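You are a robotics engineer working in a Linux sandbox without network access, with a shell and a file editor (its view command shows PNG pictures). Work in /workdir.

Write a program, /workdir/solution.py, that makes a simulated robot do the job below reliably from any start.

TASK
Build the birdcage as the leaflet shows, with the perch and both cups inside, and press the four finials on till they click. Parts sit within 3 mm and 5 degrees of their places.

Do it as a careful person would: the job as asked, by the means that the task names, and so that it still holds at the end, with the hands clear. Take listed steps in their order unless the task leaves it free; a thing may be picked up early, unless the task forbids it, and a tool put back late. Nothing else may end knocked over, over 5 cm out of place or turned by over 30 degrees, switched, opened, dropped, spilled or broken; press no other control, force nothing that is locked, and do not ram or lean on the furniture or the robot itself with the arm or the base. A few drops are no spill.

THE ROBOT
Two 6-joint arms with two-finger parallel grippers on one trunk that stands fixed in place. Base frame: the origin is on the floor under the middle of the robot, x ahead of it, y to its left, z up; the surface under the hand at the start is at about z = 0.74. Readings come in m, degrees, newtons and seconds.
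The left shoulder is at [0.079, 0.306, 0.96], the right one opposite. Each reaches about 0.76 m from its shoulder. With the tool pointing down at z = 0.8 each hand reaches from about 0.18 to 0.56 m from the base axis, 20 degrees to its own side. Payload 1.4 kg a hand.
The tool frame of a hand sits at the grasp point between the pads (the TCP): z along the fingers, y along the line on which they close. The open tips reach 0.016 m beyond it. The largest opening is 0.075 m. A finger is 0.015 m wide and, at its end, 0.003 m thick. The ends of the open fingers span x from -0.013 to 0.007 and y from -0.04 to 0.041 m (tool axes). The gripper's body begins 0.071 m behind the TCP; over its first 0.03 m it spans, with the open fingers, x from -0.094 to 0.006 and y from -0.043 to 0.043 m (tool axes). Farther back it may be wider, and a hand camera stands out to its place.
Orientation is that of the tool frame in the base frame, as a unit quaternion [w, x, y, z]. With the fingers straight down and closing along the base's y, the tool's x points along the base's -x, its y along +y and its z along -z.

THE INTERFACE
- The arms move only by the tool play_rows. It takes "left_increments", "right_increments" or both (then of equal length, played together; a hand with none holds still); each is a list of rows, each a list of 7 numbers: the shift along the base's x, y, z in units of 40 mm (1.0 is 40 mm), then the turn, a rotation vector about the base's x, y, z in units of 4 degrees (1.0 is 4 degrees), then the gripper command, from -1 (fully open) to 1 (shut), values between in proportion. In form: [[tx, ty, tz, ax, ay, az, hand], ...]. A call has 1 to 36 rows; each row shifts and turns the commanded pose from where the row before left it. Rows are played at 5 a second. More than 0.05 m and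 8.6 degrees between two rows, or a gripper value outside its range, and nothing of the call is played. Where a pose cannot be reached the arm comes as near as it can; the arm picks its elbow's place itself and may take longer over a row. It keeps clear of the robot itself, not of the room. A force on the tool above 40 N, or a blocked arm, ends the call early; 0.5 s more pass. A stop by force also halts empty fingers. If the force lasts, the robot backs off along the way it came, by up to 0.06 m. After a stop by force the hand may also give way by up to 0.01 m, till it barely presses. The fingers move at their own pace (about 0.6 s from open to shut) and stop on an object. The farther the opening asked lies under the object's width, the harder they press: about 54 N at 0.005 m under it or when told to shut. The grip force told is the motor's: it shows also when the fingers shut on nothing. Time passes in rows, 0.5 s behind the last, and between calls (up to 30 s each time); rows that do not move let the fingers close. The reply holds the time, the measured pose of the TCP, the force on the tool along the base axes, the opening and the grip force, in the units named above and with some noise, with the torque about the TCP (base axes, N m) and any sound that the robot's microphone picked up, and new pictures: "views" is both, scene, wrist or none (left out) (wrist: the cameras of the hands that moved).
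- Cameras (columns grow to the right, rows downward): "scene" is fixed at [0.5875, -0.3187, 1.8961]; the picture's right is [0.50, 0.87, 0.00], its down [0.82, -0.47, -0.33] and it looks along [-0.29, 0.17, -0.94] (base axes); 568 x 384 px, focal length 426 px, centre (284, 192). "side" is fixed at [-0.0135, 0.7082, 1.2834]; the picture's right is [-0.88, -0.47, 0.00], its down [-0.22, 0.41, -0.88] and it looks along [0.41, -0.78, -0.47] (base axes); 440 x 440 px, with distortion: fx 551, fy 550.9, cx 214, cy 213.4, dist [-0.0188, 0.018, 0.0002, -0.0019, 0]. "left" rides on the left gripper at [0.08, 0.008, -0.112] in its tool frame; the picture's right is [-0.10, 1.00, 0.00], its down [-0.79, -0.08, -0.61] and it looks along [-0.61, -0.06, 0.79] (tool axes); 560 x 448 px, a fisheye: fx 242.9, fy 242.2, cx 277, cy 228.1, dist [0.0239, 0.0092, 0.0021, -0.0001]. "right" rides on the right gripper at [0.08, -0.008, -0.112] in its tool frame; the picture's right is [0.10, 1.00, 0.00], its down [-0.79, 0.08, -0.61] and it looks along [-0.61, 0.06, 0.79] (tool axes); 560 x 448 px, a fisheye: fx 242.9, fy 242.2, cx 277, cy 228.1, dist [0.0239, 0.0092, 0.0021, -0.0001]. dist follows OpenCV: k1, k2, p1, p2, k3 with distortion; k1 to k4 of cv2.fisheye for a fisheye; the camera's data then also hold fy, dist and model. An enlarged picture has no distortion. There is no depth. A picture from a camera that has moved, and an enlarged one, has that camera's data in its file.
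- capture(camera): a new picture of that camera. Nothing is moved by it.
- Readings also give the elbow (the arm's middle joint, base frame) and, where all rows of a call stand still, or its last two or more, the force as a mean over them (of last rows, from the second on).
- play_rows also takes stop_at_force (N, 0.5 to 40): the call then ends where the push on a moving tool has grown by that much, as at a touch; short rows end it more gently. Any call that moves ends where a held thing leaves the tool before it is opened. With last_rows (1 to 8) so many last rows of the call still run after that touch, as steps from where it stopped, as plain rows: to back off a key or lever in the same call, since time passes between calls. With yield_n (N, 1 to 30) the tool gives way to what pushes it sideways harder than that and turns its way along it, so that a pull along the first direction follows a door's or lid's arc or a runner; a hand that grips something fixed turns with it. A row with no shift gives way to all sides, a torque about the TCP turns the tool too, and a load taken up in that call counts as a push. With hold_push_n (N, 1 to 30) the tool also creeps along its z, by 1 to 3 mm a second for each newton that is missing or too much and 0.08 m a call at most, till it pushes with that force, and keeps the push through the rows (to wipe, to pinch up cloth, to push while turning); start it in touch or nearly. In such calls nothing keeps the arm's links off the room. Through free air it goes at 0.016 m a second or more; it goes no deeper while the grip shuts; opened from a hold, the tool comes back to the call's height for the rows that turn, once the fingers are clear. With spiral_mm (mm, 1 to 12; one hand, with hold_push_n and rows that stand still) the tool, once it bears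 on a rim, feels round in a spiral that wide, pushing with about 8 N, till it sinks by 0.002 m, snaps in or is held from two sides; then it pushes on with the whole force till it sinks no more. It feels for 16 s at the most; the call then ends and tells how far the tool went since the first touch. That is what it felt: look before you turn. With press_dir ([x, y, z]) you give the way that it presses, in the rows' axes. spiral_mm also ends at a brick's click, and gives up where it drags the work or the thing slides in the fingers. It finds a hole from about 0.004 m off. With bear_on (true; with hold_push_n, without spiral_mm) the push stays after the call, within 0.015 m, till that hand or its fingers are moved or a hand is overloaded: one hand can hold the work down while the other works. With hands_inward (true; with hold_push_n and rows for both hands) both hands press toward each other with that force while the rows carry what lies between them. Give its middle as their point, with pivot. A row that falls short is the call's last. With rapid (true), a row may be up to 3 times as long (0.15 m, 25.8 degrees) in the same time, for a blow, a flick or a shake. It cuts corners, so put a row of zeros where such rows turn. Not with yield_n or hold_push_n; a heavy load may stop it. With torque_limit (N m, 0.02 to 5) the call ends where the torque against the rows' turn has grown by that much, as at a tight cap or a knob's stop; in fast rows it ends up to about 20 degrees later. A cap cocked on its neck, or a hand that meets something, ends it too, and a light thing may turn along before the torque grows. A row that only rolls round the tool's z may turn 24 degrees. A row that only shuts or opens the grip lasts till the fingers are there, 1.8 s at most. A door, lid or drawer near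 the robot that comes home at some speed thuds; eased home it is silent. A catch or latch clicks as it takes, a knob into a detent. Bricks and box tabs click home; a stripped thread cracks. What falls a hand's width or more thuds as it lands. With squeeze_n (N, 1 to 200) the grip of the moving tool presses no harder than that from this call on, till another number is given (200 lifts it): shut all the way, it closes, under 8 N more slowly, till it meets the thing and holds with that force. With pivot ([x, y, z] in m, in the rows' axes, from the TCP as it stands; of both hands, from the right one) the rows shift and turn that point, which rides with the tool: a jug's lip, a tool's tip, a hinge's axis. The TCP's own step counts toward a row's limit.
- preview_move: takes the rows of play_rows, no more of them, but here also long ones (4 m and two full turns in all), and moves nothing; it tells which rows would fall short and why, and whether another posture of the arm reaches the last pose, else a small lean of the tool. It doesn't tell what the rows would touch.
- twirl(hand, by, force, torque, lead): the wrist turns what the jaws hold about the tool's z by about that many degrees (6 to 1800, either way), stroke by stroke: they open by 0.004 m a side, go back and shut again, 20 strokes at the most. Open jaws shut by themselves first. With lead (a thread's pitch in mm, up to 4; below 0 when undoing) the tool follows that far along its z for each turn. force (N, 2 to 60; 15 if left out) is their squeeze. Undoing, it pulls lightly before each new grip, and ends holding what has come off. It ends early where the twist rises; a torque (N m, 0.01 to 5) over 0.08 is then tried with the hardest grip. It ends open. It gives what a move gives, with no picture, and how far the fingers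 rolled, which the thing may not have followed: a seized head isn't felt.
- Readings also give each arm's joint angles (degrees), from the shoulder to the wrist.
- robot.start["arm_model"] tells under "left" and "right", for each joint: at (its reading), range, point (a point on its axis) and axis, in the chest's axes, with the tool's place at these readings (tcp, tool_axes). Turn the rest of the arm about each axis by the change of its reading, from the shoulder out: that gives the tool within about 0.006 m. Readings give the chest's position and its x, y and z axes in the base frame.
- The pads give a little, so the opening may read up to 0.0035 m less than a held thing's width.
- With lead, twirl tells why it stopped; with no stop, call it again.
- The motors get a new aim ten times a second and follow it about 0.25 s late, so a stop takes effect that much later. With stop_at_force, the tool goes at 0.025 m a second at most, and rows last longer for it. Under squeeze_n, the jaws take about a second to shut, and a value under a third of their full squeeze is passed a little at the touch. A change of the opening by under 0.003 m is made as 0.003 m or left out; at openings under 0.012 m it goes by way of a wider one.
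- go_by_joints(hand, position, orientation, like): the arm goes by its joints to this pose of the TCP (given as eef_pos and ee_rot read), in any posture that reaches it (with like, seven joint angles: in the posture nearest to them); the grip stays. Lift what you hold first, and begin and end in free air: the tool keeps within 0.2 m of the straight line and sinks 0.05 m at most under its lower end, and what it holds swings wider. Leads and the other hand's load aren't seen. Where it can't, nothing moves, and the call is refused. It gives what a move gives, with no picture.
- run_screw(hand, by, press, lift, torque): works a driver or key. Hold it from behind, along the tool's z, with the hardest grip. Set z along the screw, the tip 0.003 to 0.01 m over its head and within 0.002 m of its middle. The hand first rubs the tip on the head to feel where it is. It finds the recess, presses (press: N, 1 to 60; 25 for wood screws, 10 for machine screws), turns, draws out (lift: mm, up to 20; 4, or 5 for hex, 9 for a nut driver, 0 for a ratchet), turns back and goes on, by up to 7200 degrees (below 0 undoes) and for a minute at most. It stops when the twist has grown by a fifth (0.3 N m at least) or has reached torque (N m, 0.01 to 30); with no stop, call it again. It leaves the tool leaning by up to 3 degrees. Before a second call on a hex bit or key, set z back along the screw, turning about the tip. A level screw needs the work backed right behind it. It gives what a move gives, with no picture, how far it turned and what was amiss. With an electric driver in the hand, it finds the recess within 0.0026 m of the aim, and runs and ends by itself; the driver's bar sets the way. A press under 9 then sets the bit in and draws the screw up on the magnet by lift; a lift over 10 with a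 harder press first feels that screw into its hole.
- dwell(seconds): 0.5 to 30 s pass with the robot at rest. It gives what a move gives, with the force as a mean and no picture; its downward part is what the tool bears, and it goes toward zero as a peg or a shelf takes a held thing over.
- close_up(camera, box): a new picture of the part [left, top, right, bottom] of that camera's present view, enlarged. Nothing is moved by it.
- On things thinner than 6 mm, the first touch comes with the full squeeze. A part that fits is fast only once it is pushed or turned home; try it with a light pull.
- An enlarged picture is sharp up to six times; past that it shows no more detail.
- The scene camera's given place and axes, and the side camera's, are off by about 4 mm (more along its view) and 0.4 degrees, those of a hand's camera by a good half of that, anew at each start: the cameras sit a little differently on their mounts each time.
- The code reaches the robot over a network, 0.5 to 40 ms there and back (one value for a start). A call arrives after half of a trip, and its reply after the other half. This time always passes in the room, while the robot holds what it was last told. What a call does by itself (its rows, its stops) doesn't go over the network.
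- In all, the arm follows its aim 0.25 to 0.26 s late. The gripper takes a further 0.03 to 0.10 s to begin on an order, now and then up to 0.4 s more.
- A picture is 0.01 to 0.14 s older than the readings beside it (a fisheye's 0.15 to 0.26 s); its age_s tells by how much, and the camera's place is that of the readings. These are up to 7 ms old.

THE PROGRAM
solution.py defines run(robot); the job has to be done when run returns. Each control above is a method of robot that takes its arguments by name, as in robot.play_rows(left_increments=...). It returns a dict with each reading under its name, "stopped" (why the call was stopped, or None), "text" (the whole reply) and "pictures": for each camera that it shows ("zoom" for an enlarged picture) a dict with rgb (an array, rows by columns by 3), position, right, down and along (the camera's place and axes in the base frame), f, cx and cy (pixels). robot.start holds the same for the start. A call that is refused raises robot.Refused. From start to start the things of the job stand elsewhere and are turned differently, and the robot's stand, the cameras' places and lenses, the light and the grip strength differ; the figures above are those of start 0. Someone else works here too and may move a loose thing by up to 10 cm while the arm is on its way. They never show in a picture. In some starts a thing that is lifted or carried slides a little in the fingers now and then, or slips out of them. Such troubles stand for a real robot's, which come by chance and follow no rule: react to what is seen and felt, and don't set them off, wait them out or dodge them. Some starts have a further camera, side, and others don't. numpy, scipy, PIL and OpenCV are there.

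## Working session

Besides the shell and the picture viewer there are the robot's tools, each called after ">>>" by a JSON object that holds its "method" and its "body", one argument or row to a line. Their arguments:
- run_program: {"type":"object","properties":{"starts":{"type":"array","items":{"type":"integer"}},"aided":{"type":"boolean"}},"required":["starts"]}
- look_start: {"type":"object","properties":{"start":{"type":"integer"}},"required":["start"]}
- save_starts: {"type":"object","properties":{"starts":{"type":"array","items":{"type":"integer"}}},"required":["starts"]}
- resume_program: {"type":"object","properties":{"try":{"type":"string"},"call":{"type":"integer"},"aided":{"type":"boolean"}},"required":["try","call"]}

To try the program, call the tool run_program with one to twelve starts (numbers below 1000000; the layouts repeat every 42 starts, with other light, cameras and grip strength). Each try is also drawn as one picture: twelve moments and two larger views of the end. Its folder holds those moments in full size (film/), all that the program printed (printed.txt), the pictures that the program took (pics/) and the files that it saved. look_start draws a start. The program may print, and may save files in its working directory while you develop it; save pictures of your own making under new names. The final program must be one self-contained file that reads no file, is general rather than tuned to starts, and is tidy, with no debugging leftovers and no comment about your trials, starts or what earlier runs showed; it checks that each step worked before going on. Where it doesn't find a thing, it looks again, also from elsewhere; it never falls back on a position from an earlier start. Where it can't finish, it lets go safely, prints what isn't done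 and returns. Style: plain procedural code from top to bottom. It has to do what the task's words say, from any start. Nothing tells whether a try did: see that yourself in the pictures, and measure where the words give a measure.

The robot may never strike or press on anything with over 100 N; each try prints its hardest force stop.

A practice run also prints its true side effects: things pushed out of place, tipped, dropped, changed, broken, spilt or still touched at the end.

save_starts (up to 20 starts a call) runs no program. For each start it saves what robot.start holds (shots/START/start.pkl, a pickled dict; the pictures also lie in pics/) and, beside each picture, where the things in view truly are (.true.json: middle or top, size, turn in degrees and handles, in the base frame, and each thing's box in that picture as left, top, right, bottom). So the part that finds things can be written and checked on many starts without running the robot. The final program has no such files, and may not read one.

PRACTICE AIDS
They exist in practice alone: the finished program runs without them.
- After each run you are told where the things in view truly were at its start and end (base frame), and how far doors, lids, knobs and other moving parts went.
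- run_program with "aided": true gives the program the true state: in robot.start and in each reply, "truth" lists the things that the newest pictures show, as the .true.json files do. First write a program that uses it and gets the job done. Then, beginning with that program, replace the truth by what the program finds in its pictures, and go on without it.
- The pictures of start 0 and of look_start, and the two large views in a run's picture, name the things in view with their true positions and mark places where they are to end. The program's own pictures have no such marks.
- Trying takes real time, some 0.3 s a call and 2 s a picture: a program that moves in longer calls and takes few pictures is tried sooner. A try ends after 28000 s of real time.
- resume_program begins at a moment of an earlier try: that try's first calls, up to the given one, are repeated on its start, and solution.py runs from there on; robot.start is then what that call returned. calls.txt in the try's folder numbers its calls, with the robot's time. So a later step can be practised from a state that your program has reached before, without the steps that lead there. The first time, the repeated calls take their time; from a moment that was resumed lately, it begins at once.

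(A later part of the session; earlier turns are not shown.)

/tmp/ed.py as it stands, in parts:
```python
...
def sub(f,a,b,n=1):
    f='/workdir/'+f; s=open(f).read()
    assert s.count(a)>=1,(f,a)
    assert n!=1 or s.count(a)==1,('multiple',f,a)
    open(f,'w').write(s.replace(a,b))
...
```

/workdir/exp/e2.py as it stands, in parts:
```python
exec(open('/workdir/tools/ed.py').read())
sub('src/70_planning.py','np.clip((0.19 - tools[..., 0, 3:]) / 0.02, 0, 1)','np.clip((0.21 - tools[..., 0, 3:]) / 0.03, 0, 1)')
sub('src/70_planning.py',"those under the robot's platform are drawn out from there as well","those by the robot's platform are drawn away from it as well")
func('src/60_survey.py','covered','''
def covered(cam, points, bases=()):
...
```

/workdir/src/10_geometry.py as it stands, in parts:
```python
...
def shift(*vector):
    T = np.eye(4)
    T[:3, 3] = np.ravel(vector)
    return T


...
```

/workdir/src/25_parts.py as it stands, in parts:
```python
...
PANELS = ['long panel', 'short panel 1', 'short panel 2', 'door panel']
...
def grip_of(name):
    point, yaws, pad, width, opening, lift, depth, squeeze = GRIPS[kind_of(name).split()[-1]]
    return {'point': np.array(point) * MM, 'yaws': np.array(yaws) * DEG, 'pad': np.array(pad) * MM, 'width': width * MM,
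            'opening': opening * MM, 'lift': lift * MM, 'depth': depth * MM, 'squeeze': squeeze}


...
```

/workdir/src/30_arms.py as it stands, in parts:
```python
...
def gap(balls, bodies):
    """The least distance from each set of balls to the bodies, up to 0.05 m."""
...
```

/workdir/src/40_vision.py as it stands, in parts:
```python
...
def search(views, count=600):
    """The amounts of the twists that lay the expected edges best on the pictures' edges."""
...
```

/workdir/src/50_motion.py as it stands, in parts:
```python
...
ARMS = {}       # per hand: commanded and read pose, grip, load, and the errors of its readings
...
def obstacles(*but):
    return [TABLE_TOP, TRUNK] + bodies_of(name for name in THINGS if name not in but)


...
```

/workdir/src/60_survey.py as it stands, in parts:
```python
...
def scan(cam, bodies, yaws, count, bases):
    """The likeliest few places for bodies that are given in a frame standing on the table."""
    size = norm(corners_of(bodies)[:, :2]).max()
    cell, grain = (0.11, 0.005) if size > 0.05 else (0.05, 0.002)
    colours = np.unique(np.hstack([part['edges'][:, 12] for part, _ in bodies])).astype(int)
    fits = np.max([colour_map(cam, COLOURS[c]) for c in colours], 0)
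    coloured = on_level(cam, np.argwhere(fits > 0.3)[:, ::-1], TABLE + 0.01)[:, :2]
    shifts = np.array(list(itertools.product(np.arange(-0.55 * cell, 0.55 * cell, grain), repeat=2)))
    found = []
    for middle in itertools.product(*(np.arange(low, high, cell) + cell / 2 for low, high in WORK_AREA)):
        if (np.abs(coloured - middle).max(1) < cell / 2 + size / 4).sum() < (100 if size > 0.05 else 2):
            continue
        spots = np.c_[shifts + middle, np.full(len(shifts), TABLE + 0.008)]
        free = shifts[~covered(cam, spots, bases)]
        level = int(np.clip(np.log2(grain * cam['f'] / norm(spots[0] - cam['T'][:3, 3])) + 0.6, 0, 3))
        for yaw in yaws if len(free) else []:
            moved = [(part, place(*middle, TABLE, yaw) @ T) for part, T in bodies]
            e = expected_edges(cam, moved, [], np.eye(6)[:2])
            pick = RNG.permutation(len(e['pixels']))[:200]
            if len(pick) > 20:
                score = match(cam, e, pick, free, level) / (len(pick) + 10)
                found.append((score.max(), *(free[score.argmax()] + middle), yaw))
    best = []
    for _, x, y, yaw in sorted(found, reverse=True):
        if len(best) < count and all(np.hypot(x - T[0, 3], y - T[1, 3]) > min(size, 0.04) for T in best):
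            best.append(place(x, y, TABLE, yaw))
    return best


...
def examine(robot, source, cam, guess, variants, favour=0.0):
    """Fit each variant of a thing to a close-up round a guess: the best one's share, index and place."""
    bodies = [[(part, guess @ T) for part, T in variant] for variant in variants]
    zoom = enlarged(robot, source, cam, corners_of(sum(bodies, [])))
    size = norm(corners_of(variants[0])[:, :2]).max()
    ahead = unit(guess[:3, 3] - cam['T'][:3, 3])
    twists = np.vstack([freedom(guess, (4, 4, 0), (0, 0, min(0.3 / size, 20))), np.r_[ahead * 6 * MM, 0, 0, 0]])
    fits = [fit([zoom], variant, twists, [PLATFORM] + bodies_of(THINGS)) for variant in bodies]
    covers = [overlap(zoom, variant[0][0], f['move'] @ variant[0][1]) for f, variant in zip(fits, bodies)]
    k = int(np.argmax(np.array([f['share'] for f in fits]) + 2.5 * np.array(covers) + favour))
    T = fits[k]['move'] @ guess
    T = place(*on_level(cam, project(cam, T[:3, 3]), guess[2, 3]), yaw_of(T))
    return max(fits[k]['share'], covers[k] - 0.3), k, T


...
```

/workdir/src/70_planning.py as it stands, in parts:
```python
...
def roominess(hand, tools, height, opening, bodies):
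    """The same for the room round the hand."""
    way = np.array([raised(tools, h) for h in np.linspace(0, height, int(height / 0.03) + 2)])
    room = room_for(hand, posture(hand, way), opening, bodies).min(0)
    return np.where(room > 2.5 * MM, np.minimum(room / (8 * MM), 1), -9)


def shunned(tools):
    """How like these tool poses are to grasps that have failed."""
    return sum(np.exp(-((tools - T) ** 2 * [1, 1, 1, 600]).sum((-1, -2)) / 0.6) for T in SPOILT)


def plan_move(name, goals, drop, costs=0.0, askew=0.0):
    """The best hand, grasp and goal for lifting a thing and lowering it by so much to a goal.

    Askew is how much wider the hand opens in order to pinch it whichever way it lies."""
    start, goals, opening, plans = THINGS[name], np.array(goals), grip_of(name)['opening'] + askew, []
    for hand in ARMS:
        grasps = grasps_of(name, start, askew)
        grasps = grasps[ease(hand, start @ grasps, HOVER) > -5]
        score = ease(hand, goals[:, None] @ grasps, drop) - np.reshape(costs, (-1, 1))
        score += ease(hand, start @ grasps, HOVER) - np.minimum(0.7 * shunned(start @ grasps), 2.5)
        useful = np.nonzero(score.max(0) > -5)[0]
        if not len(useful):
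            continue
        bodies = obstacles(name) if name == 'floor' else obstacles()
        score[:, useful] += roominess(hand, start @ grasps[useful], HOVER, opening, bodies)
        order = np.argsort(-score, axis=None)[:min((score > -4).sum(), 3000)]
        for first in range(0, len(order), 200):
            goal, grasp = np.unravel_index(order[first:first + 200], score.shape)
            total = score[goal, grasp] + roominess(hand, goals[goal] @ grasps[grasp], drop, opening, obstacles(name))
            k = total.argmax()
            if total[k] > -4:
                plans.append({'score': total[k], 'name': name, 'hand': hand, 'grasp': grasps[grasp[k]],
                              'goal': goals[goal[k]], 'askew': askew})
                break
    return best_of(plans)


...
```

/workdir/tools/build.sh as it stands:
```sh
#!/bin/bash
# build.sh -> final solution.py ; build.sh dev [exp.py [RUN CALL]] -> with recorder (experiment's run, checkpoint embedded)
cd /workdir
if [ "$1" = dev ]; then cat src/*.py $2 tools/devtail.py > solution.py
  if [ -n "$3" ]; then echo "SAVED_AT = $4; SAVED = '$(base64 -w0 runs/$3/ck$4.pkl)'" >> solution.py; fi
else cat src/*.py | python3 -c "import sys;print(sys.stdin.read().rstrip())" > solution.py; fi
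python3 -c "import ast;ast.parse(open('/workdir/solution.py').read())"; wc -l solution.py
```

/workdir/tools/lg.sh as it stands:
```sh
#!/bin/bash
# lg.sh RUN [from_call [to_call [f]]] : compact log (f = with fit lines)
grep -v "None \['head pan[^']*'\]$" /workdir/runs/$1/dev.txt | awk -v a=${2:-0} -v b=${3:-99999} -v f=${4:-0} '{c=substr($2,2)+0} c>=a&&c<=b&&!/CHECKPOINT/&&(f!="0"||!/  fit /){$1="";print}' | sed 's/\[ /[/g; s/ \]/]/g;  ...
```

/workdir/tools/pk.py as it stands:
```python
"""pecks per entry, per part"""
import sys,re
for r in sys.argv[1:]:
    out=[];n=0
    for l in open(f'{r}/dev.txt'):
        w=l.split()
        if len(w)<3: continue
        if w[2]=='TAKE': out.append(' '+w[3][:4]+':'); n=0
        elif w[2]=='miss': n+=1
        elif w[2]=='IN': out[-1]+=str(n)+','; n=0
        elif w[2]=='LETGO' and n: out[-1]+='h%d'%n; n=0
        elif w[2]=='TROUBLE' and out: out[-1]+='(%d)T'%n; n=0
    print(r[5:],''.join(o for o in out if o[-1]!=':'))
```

View /workdir/my/t.png

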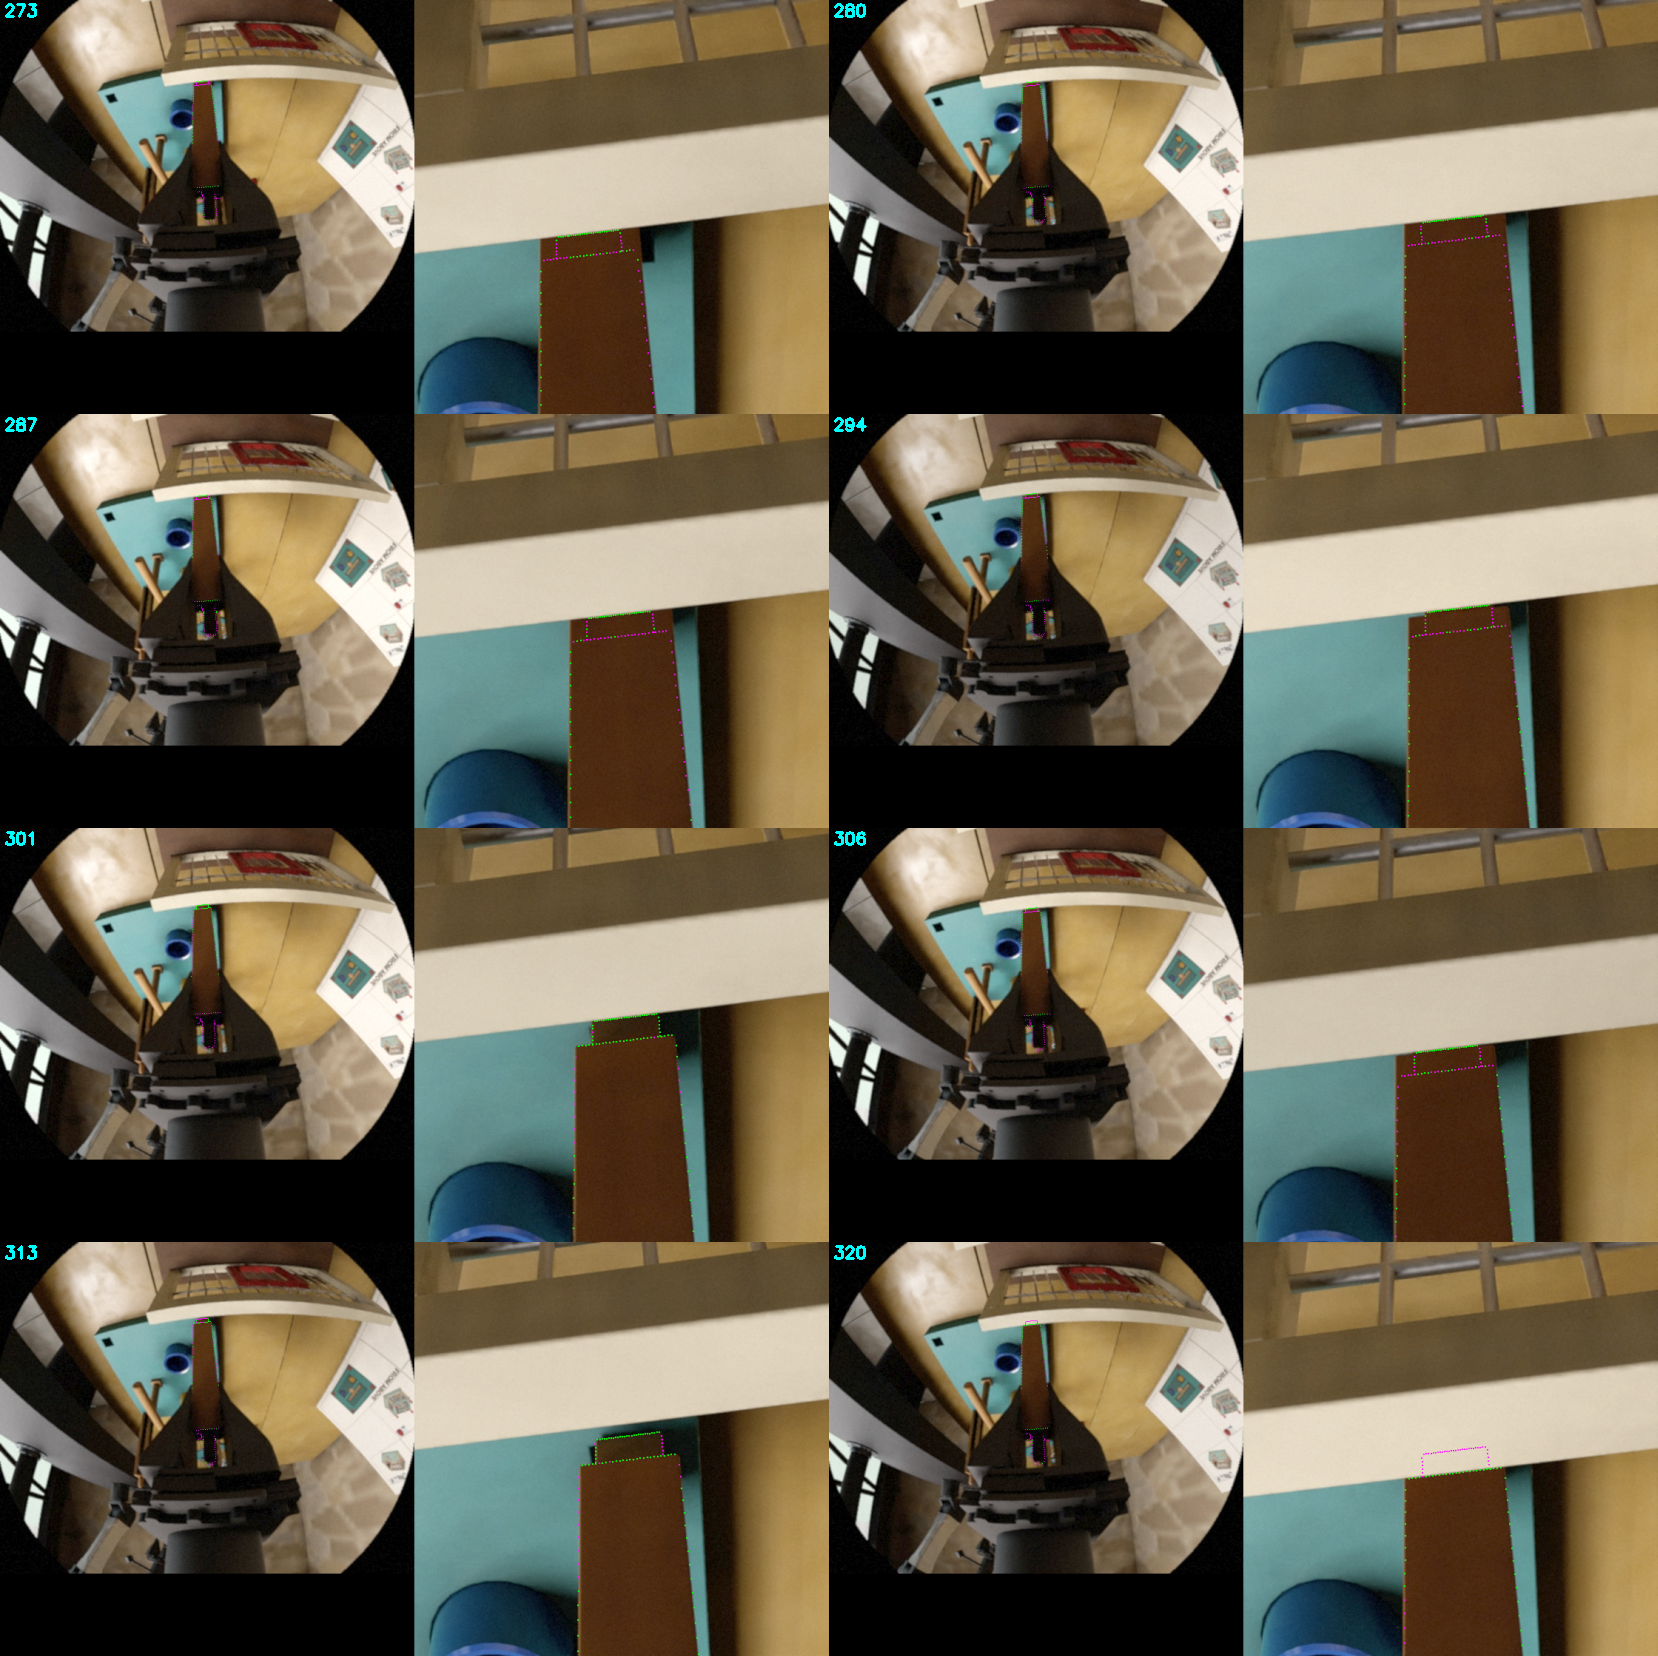

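```bash
cd /workdir; cat > exp/e3.py <<'E'
exec(open('/workdir/tools/ed.py').read())
sub('src/70_planning.py','''def shunned(tools):''','''def blindness(hand, tools, points, bodies):
    """How nearly the bodies hide these points from the hand's camera at these tool poses, from 0 to 1."""
    lenses, points = (tools @ ARMS[hand]['mount'])[:, None, :3, 3], points[:, None]
    sight = points + np.linspace(0.15, 0.9, 14)[:, None] * (lenses - points)
    return np.clip(1 - gap(np.pad(sight, ((0, 0), (0, 0), (0, 1))), bodies) / 0.01, 0, 1)


def shunned(tools):''')
sub('src/70_planning.py','''            total = score[goal, grasp] + roominess(hand, goals[goal] @ grasps[grasp], drop, opening, obstacles(name))
''','''            tools = goals[goal] @ grasps[grasp]
            total = score[goal, grasp] + roominess(hand, tools, drop, opening, obstacles(name))
            if name not in PANELS:
                mouth = grip_of(name)['depth'] * Z
                total -= blindness(hand, shift(mouth) @ tools, goals[goal, :3, 3] + mouth * 0.3, obstacles(name))
''')
E
python3 exp/e3.py; tools/lg.sh 024_start99 0 9999 | grep -A26 "TAKE roof" | cut -c1-120;  tools/lg.sh 024_start106 594 672 | cut -c1-120
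```

```text
#722 TAKE roof right 3.88 [-18 49 74 42 21 -48]>[55 26 77 53 5 -2] to [304 80 894]/90
#730 held .0248 [3.2 -.7 -1.2]
#732 WATCH True [3 -25 114 75 -43 72] eye [279 64 167]
#737 miss [-1.21 -2.78 0] ['post 2'] [-1.2 -2.8 6.3] [-.7 .2 .1] F [-1.6 -1.4 -3.2]
#743 SLID roof [-1 -2.8 .5] [-2.7 1.1 1.3]
#743 miss [6.86 .36 0] ['post 2'] [6.9 .4 .1] [-2.7 -.2 1.4] F [1.9 2 4.1]
#746 miss [.32 -4.85 -0] ['post 2'] [.3 -4.9 -.1] [-1.1 .3 -.2] F [1.2 2.2 -1]
#751 SLID roof [.7 -4.5 .4] [-2.4 1.1 .7]
#751 miss [8.19 -1.79 -0] ['post 2'] [8.2 -1.8 -.5] [-2.2 -.4 .5] F [-1.2 -3 1.3]
#754 miss [1.51 -2.59 -0] ['post 2'] [1.5 -2.6 -.6] [-.5 -.1 .3] F [1 2.6 .5]
#759 SLID roof [.7 -3.9 0] [-2.3 .9 .6]
#759 miss [8.04 -2.67 -0] ['post 2'] [8 -2.7 -.8] [-2.4 -.8 .7] F [1.4 1.1 3.4]
#762 miss [-1.23 -3.26 -0] ['post 2'] [-1.2 -3.3 -1] [-.9 .4 .3] F [1.7 2.5 0]
#767 miss [-.91 -.26 -0] ['post 2'] [-.9 -.3 -6.7] [-.6 .3 -.4] F [.3 .7 -.4]
#767 IN [-.9 -.3 -6.7] [-.6 .3 -.4] F [.3 .7 -.4]
#769 miss [.27 -1.08 -0] ['post 1'] [.3 -1.1 -3] [-.5 .2 -.3] F [.3 .7 -.4]
#774 miss [-.87 -2.23 -0] ['post 1'] [.1 -.4 -8.4] [-.5 .2 -.2] F [-1.1 -2.8 -3.1]
#774 IN [.1 -.4 -8.4] [-.5 .2 -.2] F [-1.1 -2.8 -3.1]
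#776 miss [.49 -.9 -0] ['post 4'] [.3 -.7 -4.2] [-.3 .3 -.6] F [-1.1 -2.8 -3.1]
#776 IN [.3 -.7 -4.2] [-.3 .3 -.6] F [-1.1 -2.8 -3.1]
#778 miss [.22 .17 0] ['post 3'] [.3 -.7 .6] [-.7 .4 -.4] F [-1.1 -2.8 -3.1]
#783 miss [-.57 -.55 -0] ['post 3'] [-.5 -1.4 -8.1] [-.6 .2 .2] F [.9 1.1 .8]
#783 IN [-.5 -1.4 -8.1] [-.6 .2 .2] F [.9 1.1 .8]
#791 SLID roof [-2.5 .6 2.1] [-1 .5 .5]
#791 miss [-.81 2.57 0] [-.8 2.6 .2] [-.1 -.1 .2] F [-1.2 0 8.6]
#791 LETGO roof [-.8 2.6 .2] [-.1 -.1 .2] [-1.2 0 8.6]
#795 SITS roof
#594 SITS short panel 2
#594 TAKE door panel left 3.20 [-15 13 134 -13 11 -9]>[-22 24 108 27 -46 59] to [392 58 764]/-91
#603 held .007 [-.7 0 -1.2]
#605 WATCH True [62 -8 113 35 -19 26] eye [138 -247 269]
#607 SLID door panel [-3.1 -3.2 1.7] [-.9 -.7 -1.7]
#612 miss [.02 1.15 0] ['post 3'] [0 1.1 27.3] [1 -.3 -0] F [-2.1 1.2 -1.2]
#625 miss [4.47 1.18 -0] ['post 3'] [4.9 2.1 -.1] [2 .1 -2] F [1.9 .3 4.2]
#630 miss [3.23 5.21 0] ['post 3'] [3.2 5.2 4.5] [.6 -.6 .5] F [2.8 -.6 1.5]
#637 miss [-.3 2.07 -0] ['post 3'] [-.3 2.1 -5.6] [-0 .4 -1.3] F [-.5 -.1 .3]
#637 IN [-.3 2.1 -5.6] [-0 .4 -1.3] F [-.5 -.1 .3]
#641 miss [2.49 3.52 0] ['post 2'] [1.3 3.4 1.7] [-.3 .1 .6] F [-.5 -.1 .3]
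#648 SLID door panel [3.3 13.1 -.4] [4.5 .2 1.2]
#648 miss [4.29 3.51 -0] ['post 2'] [4.2 3.2 -8.4] [.8 -.6 1.5] F [1.1 .7 -.1]
#653 miss [2.41 1.49 0] ['post 2'] [2.4 1.5 .1] [.6 .4 .2] F [.1 -.4 0]
#660 miss [.92 .8 -0] ['post 2'] [.9 .7 -7.7] [.1 .1 .2] F [2.3 -.1 .9]
#660 IN [.9 .7 -7.7] [.1 .1 .2] F [2.3 -.1 .9]
#668 LETGO door panel [.2 -5.4 -.9] [-1.8 .1 -0] [-.9 4.3 10.6]
#672 SITS door panel
#672 TAKE roof right 3.88 [-6 28 109 41 -23 87]>[52 25 77 53 -0 10] to [327 58 894]/-91
```

```bash
cd /workdir; python3 - <<'E'
exec(open('/workdir/tools/ed.py').read())
sub('src/70_planning.py','''                mouth = grip_of(name)['depth'] * Z
                total -= blindness(hand, shift(mouth) @ tools, goals[goal, :3, 3] + mouth * 0.3, obstacles(name))
''','''                up = grip_of(name)['depth'] * Z
                total -= blindness(hand, shift(up) @ tools, goals[goal, :3, 3] + up / 3, obstacles(name)[1:])
''')
E
tools/build.sh dev; time tools/mockall.sh 22 23 25 28 29 30 32 33 34 35 37 38
```

```text
2234 solution.py
start 22: clock 790.8999999999958 calls 711 cpu 46 takes 22 [300.  80. 740.]/90 
start 23: clock 832.4999999999955 calls 758 cpu 52 takes 25 [320.  -0. 740.]/0 
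start 25: clock 764.599999999996 calls 721 cpu 40 takes 23 [320.  20. 740.]/0 
start 28: clock 801.4999999999958 calls 756 cpu 42 takes 25 [300.  60. 740.]/90 
start 30: clock 785.2999999999959 calls 723 cpu 38 takes 22 [300. 100. 740.]/-90 
start 29: clock 766.4999999999962 calls 712 cpu 47 takes 23 [320.  20. 740.]/0 
start 32: clock 762.0999999999963 calls 713 cpu 44 takes 22 [300.  80. 740.]/-90 
start 33: clock 715.7999999999968 calls 689 cpu 44 takes 21 [320. -60. 740.]/0 
start 34: clock 786.3999999999959 calls 729 cpu 42 takes 23 [300. 100. 740.]/-90 
start 35: clock 800.2999999999957 calls 760 cpu 44 takes 25 [300. 100. 740.]/-90 water cup:2.3 
start 37: clock 764.5999999999964 calls 721 cpu 48 takes 23 [320. -60. 740.]/0 
start 38: clock 734.8999999999966 calls 686 cpu 44 takes 21 [320.  20. 740.]/0 
real	4m32.483s
user	8m40.748s
sys	0m15.845s
```

>>> {"method": "run_program", "body": {
  "starts": [109,112,113,114]
}}

```text
start 109: the program ran to its end; ended at 89 s after 32 calls; force stops 0; side effects: none; picture: runs/025_start109/film.png
truly, at the start (base frame, m): cage floor middle [0.556, -0.059, 0.752], turned -3.0 degrees; grooved post middle [0.487, 0.421, 0.829], turned -90.0 degrees; grooved post middle [0.543, 0.421, 0.829], turned -90.0 degrees; grooved post middle [0.487, 0.369, 0.829], turned -90.0 degrees; grooved post middle [0.543, 0.369, 0.829], turned -90.0 degrees; perch middle [0.4, 0.385, 0.787], turned -90.0 degrees; seed cup middle [0.385, -0.037, 0.756], turned -77.0 degrees; water cup middle [0.573, -0.264, 0.756], turned 115.0 degrees; short panel middle [0.505, 0.309, 0.81], turned 0.0 degrees; short panel middle [0.505, 0.263, 0.81], turned 0.0 degrees; long plain panel middle [0.505, 0.217, 0.81],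 turned 0.0 degrees; door panel middle [0.505, 0.171, 0.81], turned 0.0 degrees; cage roof middle [0.456, -0.394, 0.78], turned 175.0 degrees; finial middle [0.51, 0.093, 0.749], turned 158.0 degrees; finial middle [0.472, -0.2, 0.749], turned 123.0 degrees; finial middle [0.476, -0.279, 0.749], turned -3.0 degrees
truly, at the end (base frame, m): cage floor middle [0.556, -0.059, 0.752], turned -3.0 degrees; grooved post middle [0.487, 0.421, 0.829], turned -90.0 degrees; grooved post middle [0.543, 0.421, 0.829], turned -90.0 degrees; grooved post middle [0.487, 0.369, 0.829], turned -90.0 degrees; grooved post middle [0.543, 0.369, 0.829], turned -90.0 degrees; perch middle [0.4, 0.385, 0.787], turned -90.0 degrees; seed cup middle [0.385, -0.037, 0.756], turned -77.0 degrees; water cup middle [0.573, -0.264, 0.756], turned 115.0 degrees; short panel middle [0.505, 0.309, 0.81], turned 0.0 degrees; short panel middle [0.505, 0.263, 0.81], turned 0.0 degrees; long plain panel middle [0.505, 0.217, 0.81], turned 0.0 degrees; door panel middle [0.505, 0.171, 0.81], turned 0.0 degrees; cage roof middle [0.456, -0.394, 0.78], turned 175.0 degrees; finial middle [0.51, 0.093, 0.749], turned 158.0 degrees; finial middle [0.472, -0.2, 0.749], turned 123.0 degrees; finial middle [0.476, -0.279, 0.749], turned -3.0 degrees
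Given up: there is no place to build the cage. Not fitted: seed cup, water cup, perch, post 1, post 2, post 3, post 4, long panel, short panel 1, short panel 2, door panel, roof, finial 1, finial 2, finial 3, finial 4
clock 89.3 calls 32 cpu 96

start 112: the program ran to its end; ended at 1098 s after 885 calls; force stops 0; side effects: none; picture: runs/025_start112/film.png
truly, at the start (base frame, m): cage floor middle [0.516, -0.101, 0.752], turned 165.0 degrees; grooved post middle [0.487, 0.321, 0.829], turned -90.0 degrees; grooved post middle [0.543, 0.321, 0.829], turned -90.0 degrees; grooved post middle [0.487, 0.269, 0.829], turned -90.0 degrees; grooved post middle [0.543, 0.269, 0.829], turned -90.0 degrees; perch middle [0.4, 0.285, 0.787], turned -90.0 degrees; seed cup middle [0.403, -0.291, 0.756], turned -115.0 degrees; water cup middle [0.512, -0.321, 0.756], turned 102.0 degrees; short panel middle [0.505, 0.209, 0.81], turned 0.0 degrees; short panel middle [0.505, 0.163, 0.81], turned 0.0 degrees; long plain panel middle [0.505, 0.117, 0.81], turned 0.0 degrees; door panel middle [0.505, 0.071, 0.81], turned 0.0 degrees; cage roof middle [0.403, -0.559, 0.78], turned 26.0 degrees; finial middle [0.32, -0.291, 0.749], turned -96.0 degrees; finial middle [0.616, -0.286, 0.749], turned -105.0 degrees; finial middle [0.317, -0.026, 0.749], turned 177.0 degrees
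truly, at the end (base frame, m): cage floor middle [0.303, 0.094, 0.752], turned 90.0 degrees; grooved post middle [0.369, 0.004, 0.831], turned 90.0 degrees; grooved post middle [0.238, 0.184, 0.831], turned -90.0 degrees; grooved post middle [0.239, 0.003, 0.831], turned 0.0 degrees; grooved post middle [0.368, 0.185, 0.831], turned -180.0 degrees; perch middle [0.285, 0.094, 0.789], turned 90.0 degrees; seed cup middle [0.332, 0.044, 0.772], turned -73.0 degrees; water cup middle [0.331, 0.144, 0.772], turned -92.0 degrees; short panel middle [0.304, 0.004, 0.828], turned 0.0 degrees; short panel middle [0.303, 0.184, 0.828], turned 1.0 degrees; long plain panel middle [0.238, 0.094, 0.828], turned -90.0 degrees; door panel middle [0.368, 0.095, 0.828], turned -90.0 degrees; cage roof middle [0.303, 0.094, 0.935], turned 91.0 degrees; finial middle [0.238, 0.184, 0.915], turned -85.0 degrees; finial middle [0.368, 0.185, 0.915], turned -137.0 degrees; finial middle [0.238, 0.003, 0.915], turned 64.0 degrees
clock 1097.9 calls 885 cpu 193

start 113: the program ran to its end; ended at 1107 s after 902 calls; force stops 0; side effects: none; picture: runs/025_start113/film.png
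truly, at the start (base frame, m): cage floor middle [0.412, -0.01, 0.752], turned 73.0 degrees; grooved post middle [0.437, 0.421, 0.829], turned -90.0 degrees; grooved post middle [0.493, 0.421, 0.829], turned -90.0 degrees; grooved post middle [0.437, 0.369, 0.829], turned -90.0 degrees; grooved post middle [0.493, 0.369, 0.829], turned -90.0 degrees; perch middle [0.35, 0.385, 0.787], turned -90.0 degrees; seed cup middle [0.418, -0.186, 0.756], turned -161.0 degrees; water cup middle [0.586, 0.09, 0.756], turned 115.0 degrees; short panel middle [0.455, 0.309, 0.81], turned 0.0 degrees; short panel middle [0.455, 0.263, 0.81], turned 0.0 degrees; long plain panel middle [0.455, 0.217, 0.81], turned 0.0 degrees; door panel middle [0.455, 0.171, 0.81], turned 0.0 degrees; cage roof middle [0.342, -0.387, 0.78], turned 49.0 degrees; finial middle [0.233, 0.053, 0.749], turned -137.0 degrees; finial middle [0.555, -0.272, 0.749], turned 72.0 degrees; finial middle [0.225, -0.179, 0.749], turned -85.0 degrees
truly, at the end (base frame, m): cage floor middle [0.318, 0.045, 0.752], turned -180.0 degrees; grooved post middle [0.408, 0.11, 0.831], turned -180.0 degrees; grooved post middle [0.409, -0.02, 0.831], turned 90.0 degrees; grooved post middle [0.228, -0.02, 0.831], turned 0.0 degrees; grooved post middle [0.228, 0.11, 0.831], turned -90.0 degrees; perch middle [0.318, 0.027, 0.789], turned -180.0 degrees; seed cup middle [0.368, 0.073, 0.772], turned 4.0 degrees; water cup middle [0.268, 0.072, 0.772], turned 70.0 degrees; short panel middle [0.228, 0.045, 0.828], turned -90.0 degrees; short panel middle [0.409, 0.046, 0.828], turned -90.0 degrees; long plain panel middle [0.319, -0.02, 0.828], turned 0.0 degrees; door panel middle [0.319, 0.11, 0.828], turned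 0.0 degrees; cage roof middle [0.319, 0.045, 0.934], turned -180.0 degrees; finial middle [0.228, -0.02, 0.915], turned -163.0 degrees; finial middle [0.409, -0.02, 0.915], turned 75.0 degrees; finial middle [0.408, 0.11, 0.915], turned 14.0 degrees
clock 1106.9 calls 902 cpu 175

start 114: the program ran to its end; ended at 1049 s after 860 calls; force stops 0; side effects: none; picture: runs/025_start114/film.png
truly, at the start (base frame, m): cage floor middle [0.481, -0.083, 0.752], turned -91.0 degrees; grooved post middle [0.487, 0.321, 0.829], turned -90.0 degrees; grooved post middle [0.543, 0.321, 0.829], turned -90.0 degrees; grooved post middle [0.487, 0.269, 0.829], turned -90.0 degrees; grooved post middle [0.543, 0.269, 0.829], turned -90.0 degrees; perch middle [0.4, 0.285, 0.787], turned -90.0 degrees; seed cup middle [0.301, -0.126, 0.756], turned -108.0 degrees; water cup middle [0.613, -0.171, 0.756], turned 113.0 degrees; short panel middle [0.505, 0.209, 0.81], turned 0.0 degrees; short panel middle [0.505, 0.163, 0.81], turned 0.0 degrees; long plain panel middle [0.505, 0.117, 0.81], turned 0.0 degrees; door panel middle [0.505, 0.071, 0.81], turned 0.0 degrees; cage roof middle [0.495, -0.441, 0.78], turned 178.0 degrees; finial middle [0.409, -0.281, 0.749], turned 34.0 degrees; finial middle [0.358, -0.123, 0.749], turned -16.0 degrees; finial middle [0.322, -0.25, 0.749], turned -40.0 degrees
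truly, at the end (base frame, m): cage floor middle [0.3, 0.074, 0.752], turned -90.0 degrees; grooved post middle [0.365, -0.016, 0.831], turned 90.0 degrees; grooved post middle [0.235, 0.165, 0.831], turned -90.0 degrees; grooved post middle [0.234, -0.016, 0.831], turned 0.0 degrees; grooved post middle [0.365, 0.165, 0.831], turned 180.0 degrees; perch middle [0.318, 0.074, 0.789], turned 90.0 degrees; seed cup middle [0.272, 0.123, 0.772], turned -79.0 degrees; water cup middle [0.271, 0.025, 0.772], turned -140.0 degrees; short panel middle [0.3, -0.016, 0.828], turned 0.0 degrees; short panel middle [0.3, 0.164, 0.828], turned 0.0 degrees; long plain panel middle [0.365, 0.075, 0.828], turned -90.0 degrees; door panel middle [0.235, 0.075, 0.828], turned -90.0 degrees; cage roof middle [0.3, 0.074, 0.935], turned -90.0 degrees; finial middle [0.365, -0.016, 0.915], turned 2.0 degrees; finial middle [0.365, 0.165, 0.915], turned -73.0 degrees; finial middle [0.234, -0.016, 0.915], turned -118.0 degrees
clock 1049.0 calls 860 cpu 179
```

```bash
cd /workdir; python3 tools/pk.py runs/025*; grep -c "CLICK True" runs/025*/dev.txt; tools/lg.sh 025_start109 0 999 f | grep -v "examine<spot" | head -60; cat tools/wp.py
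```

```text
025_start109 
025_start112  fini:(0)T seed:2, wate:3, perc:1, post:2, post:1, post:1, post:1, long:2,2, shor:2,2, shor:2,2, door:2,2, roof:2,2,2,2,h1 fini:1, fini:1, fini:2, fini:1,
025_start113  seed:2, wate:2,h3 perc:2, post:2, post:2, post:2, post:1, long:2,2, shor:2,2, shor:2,2, door:2,2, roof:2,2,1,2,h1 fini:2, fini:1, fini:1, fini:1,
025_start114  seed:2, wate:2, perc:1, post:1, post:2, post:1, post:1, long:4,2, shor:2,2, shor:2,2, door:2,2, roof:2,2,1,2,h1 fini:1, fini:1, fini:2, fini:1,
runs/025_start109/dev.txt:0
runs/025_start112/dev.txt:4
runs/025_start113/dev.txt:4
runs/025_start114/dev.txt:4
#0 fit 1 find_mount<wake [] x1 share .91 n 182 [-2.4 .5 .2] [.2 -.2 -.2]
#0 fit 2 find_mount<wake [] x1 share .91 n 182 [-2.4 .5 .2] [.2 -.2 -.2]
#0 fit 3 find_mount<wake [] x1 share .91 n 182 [-2.4 .5 .3] [.2 -.2 -.2]
#0 fit 4 find_mount<wake [] x1 share .92 n 182 [-1.3 0 3] [0 -0 0]
#0 fit 5 find_mount<wake [] x1 share .92 n 182 [-1.3 0 3] [0 -0 0]
#0 fit 6 find_mount<wake [] x1 share .92 n 182 [-1.3 0 3] [0 -0 0]
#16 floor [.557 -.0557 .74] -3.1
#16 roof [.4561 -.3895 .74] 174.5
#16 leaflet [.1602 .5146 .74] -4.7
#16 rack [.5073 .1742 .74] -.3
#16 water cup [.5731 -.2603 .74] -.2
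#16 finial 1 [.4632 -.2744 .749] -3.9
#16 finial 2 [.4793 -.2067 .749] 122.5
#16 finial 3 [.5233 .0921 .749] 158.1
#16 finial 4 [.3287 -.0295 .749] 105.1
#16 seed cup [.387 -.0325 .74] -.0
#18 fit 63 locate<calibrate ['floor'] x1 share .95 n 534 [-.5 6.8 5.2] [3.4 -1.2 -1.7]
#20 fit 64 locate<calibrate ['roof'] x1 share .91 n 425 [-1.3 -9.8 -.3] [-1.1 .5 .2]
#22 fit 65 locate<calibrate ['floor'] x1 share .84 n 550 [-6.1 .3 1.6] [.3 .5 .3]
#25 fit 66 locate<calibrate ['floor'] x1 share .76 n 612 [10 -10.5 8.8] [-.6 -2.6 2.5]
#27 fit 67 locate<calibrate ['rack'] x1 share .70 n 2319 [-15.8 4.2 -3.2] [.5 1 -.3]
#29 fit 68 locate<calibrate ['rack'] x1 share .69 n 2167 [-2.6 -.2 -1.3] [.2 .8 .3]
#31 fit 69 locate<calibrate ['floor'] x1 share .85 n 534 [3.6 -2.6 2.5] [-.2 -.2 -.3]
#31 TROUBLE there is no place to build the cage
#32 cpu 96.22014773299999
"""work place + rehearsal from recorded arm errors"""
exec(open('/workdir/tools/dev.py').read())
for r in sys.argv[1:]:
    c=min(int(f.split('ck')[-1][:-4]) for f in glob.glob(r+'/ck*.pkl'))
    for k,v in pickle.load(open(r+'/ck%d.pkl'%c,'rb')).items():
        if k in globals(): globals()[k].clear(); (globals()[k].update if isinstance(v,(dict,set)) else globals()[k].extend)(v)
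    t=time.time(); floor=work_place(); placed={}; out=[]
    for step in (['perch'], POSTS, PANELS[:3], ['door panel'], ['roof']):
        with imagining(floor, placed): plans=rehearse(step,{})
        placed.update({p['name']:inv(floor)@p['goal'] for p in plans})
        for p in plans:
            q=posture(p['hand'],np.array([shift(approach_of(p['name'])*Z)@p['goal']@p['grasp'],shift(HOVER*Z)@THINGS[p['name']]@p['grasp']]))
            if p['score']<3.3 or q[:,2].min()<55*DEG: out.append('%s/%s %.1f J3 %.0f,%.0f'%(p['name'][:3],p['hand'][0],p['score'],q[1,2]/DEG,q[0,2]/DEG))
    print(r[5:],(floor[:2,3]*1000).round(),round(yaw_of(floor)/DEG),'%.0fs'%(time.time()-t),'; '.join(out),flush=True)
```

View /workdir/runs/025_start109/pics/004_scene.png

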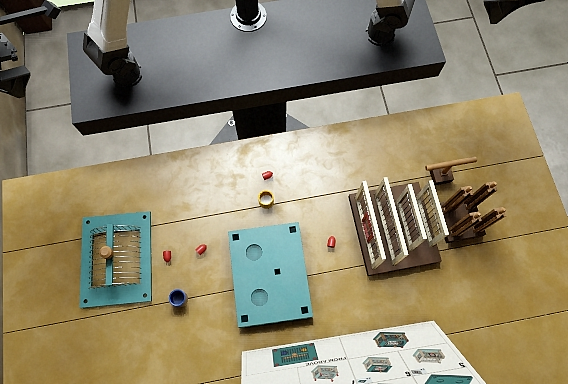

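```bash
cd /workdir; grep "leaflet" runs/025_start109/dev.txt; for r in runs/01[789]* runs/02*; do grep -h -E "#[0-9]+ (leaflet|rack) " $r/dev.txt | tr '\n' ' ' | sed 's/  */ /g' | cut -c1-120; grep -h "examine<spot \['leaflet" $r/dev.txt | head -3 | awk '{printf " %s/%s", $9, $11}'; echo " $r"; done | grep leaflet | awk 'NF>3' | sed 's/[0-9.]* #[0-9]* //g' | grep -v '^ runs' | paste - - 2>/dev/null | head -0; python3 - <<'E'
import glob,re
for r in sorted(glob.glob('runs/0[12]*')):
    try: t=open(r+'/dev.txt').read()
    except: continue
    m=[re.search(r'#\d+ %s \[\s*(\S+)\s+(\S+)\s+\S+\s*\] (\S+)'%n,t) for n in('leaflet','rack')]
    s=re.findall(r"examine<spot \['leaflet'\] x1 share (\S+) n (\d+)",t)[:4]
    if m[1] and r>'runs/017': print(r[5:],m[0] and [round(float(m[0][k])-(float(m[1][k]) if k<3 else 0),3) for k in (1,2,3)],m[0] and m[0][1],s)
E
```

```text
   6.7 #6   fit 10 examine<spot ['leaflet'] x1 share 0.67 n 15 [ 0.7  0.1 -0. ] [0.  0.  0.3]
   6.7 #16 leaflet [0.1602 0.5146 0.74  ] -4.7
017_start11 [0.18, -0.138, -1.2] 0.5842 [('0.82', '129')]
017_start20 [0.187, -0.108, 9.7] 0.6934 [('0.86', '129')]
017_start3 [0.193, -0.157, -1.1] 0.6874 [('0.61', '129')]
017_start4 [0.184, -0.112, -2.7] 0.6312 [('0.82', '129')]
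018_start20 [0.187, -0.108, 9.7] 0.6934 [('0.86', '129')]
018_start3 [0.193, -0.157, -1.1] 0.6874 [('0.60', '129')]
018_start6 [0.192, -0.188, -8.2] 0.5928 [('0.75', '112')]
018_start8 [0.188, -0.061, -9.8] 0.6404 [('0.82', '129')]
018_start9 [0.193, -0.178, -0.5] 0.6056 [('0.88', '129')]
019_start2 [0.181, -0.093, 0.5] 0.689 [('0.87', '99')]
019_start20 [0.187, -0.108, 9.7] 0.6934 [('0.86', '129')]
019_start3 [0.193, -0.157, -1.1] 0.6874 [('0.61', '129')]
019_start36 [0.201, -0.208, 4.9] 0.6083 [('0.63', '129')]
020_start0 [0.201, -0.241, -2.9] 0.6077 [('0.72', '104')]
020_start12 [0.184, -0.127, -3.7] 0.685 [('0.89', '122')]
020_start26 [0.188, -0.119, 0.6] 0.5976 [('0.61', '129')]
020_start7 [0.185, -0.124, -0.9] 0.5939 [('0.78', '129')]
022_start102 [0.204, -0.085, -1.4] 0.709 [('0.84', '118')]
022_start97 [0.192, -0.249, 0.3] 0.6 [('0.77', '129')]
022_start98 [0.171, -0.092, 3.9] 0.6186 [('0.80', '129')]
022_start99 [0.159, -0.192, 0.7] 0.6629 [('0.81', '129')]
023_start103 [0.204, -0.183, 5.8] 0.6535 [('0.80', '129')]
023_start105 [0.222, -0.166, -0.4] 0.6259 [('0.74', '129')]
023_start98 [0.171, -0.092, 3.9] 0.6186 [('0.80', '129')]
023_start99 [0.159, -0.192, 0.7] 0.6629 [('0.81', '129')]
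024_start103 [0.204, -0.183, 5.8] 0.6535 [('0.80', '129')]
024_start106 [0.202, -0.098, -0.1] 0.6539 [('0.79', '117')]
024_start107 [0.202, -0.196, -0.3] 0.6055 [('0.85', '123')]
024_start99 [0.159, -0.192, 0.7] 0.6629 [('0.81', '129')]
025_start109 [-0.347, 0.34, -4.7] 0.1602 [('0.67', '15')]
025_start112 [0.19, -0.255, 0.6] 0.6945 [('0.71', '129')]
025_start113 [0.192, -0.275, -6.2] 0.6517 [('0.85', '119')]
025_start114 [0.201, -0.067, -6.3] 0.709 [('0.87', '129')]
```

```bash
cd /workdir; python3 - <<'E'
exec(open('/workdir/tools/ed.py').read())
sub('src/60_survey.py','/ (len(pick) + 10)','/ (len(pick) + 30)')
sub('src/60_survey.py',"return max(fits[k]['share'], covers[k] - 0.3), k, T","return max(fits[k]['share'] * min(fits[k]['count'] / 40, 1), covers[k] - 0.3), k, T")
E
ls exp | head -80; grep -l "close_up" exp/*.py
```

```text
base0.py
calib.py
cupfit.py
drops.py
e1.py
e2.py
e3.py
geo.py
kin.py
lean.py
spots.py
under.py
under2.py
exp/base0.py
```

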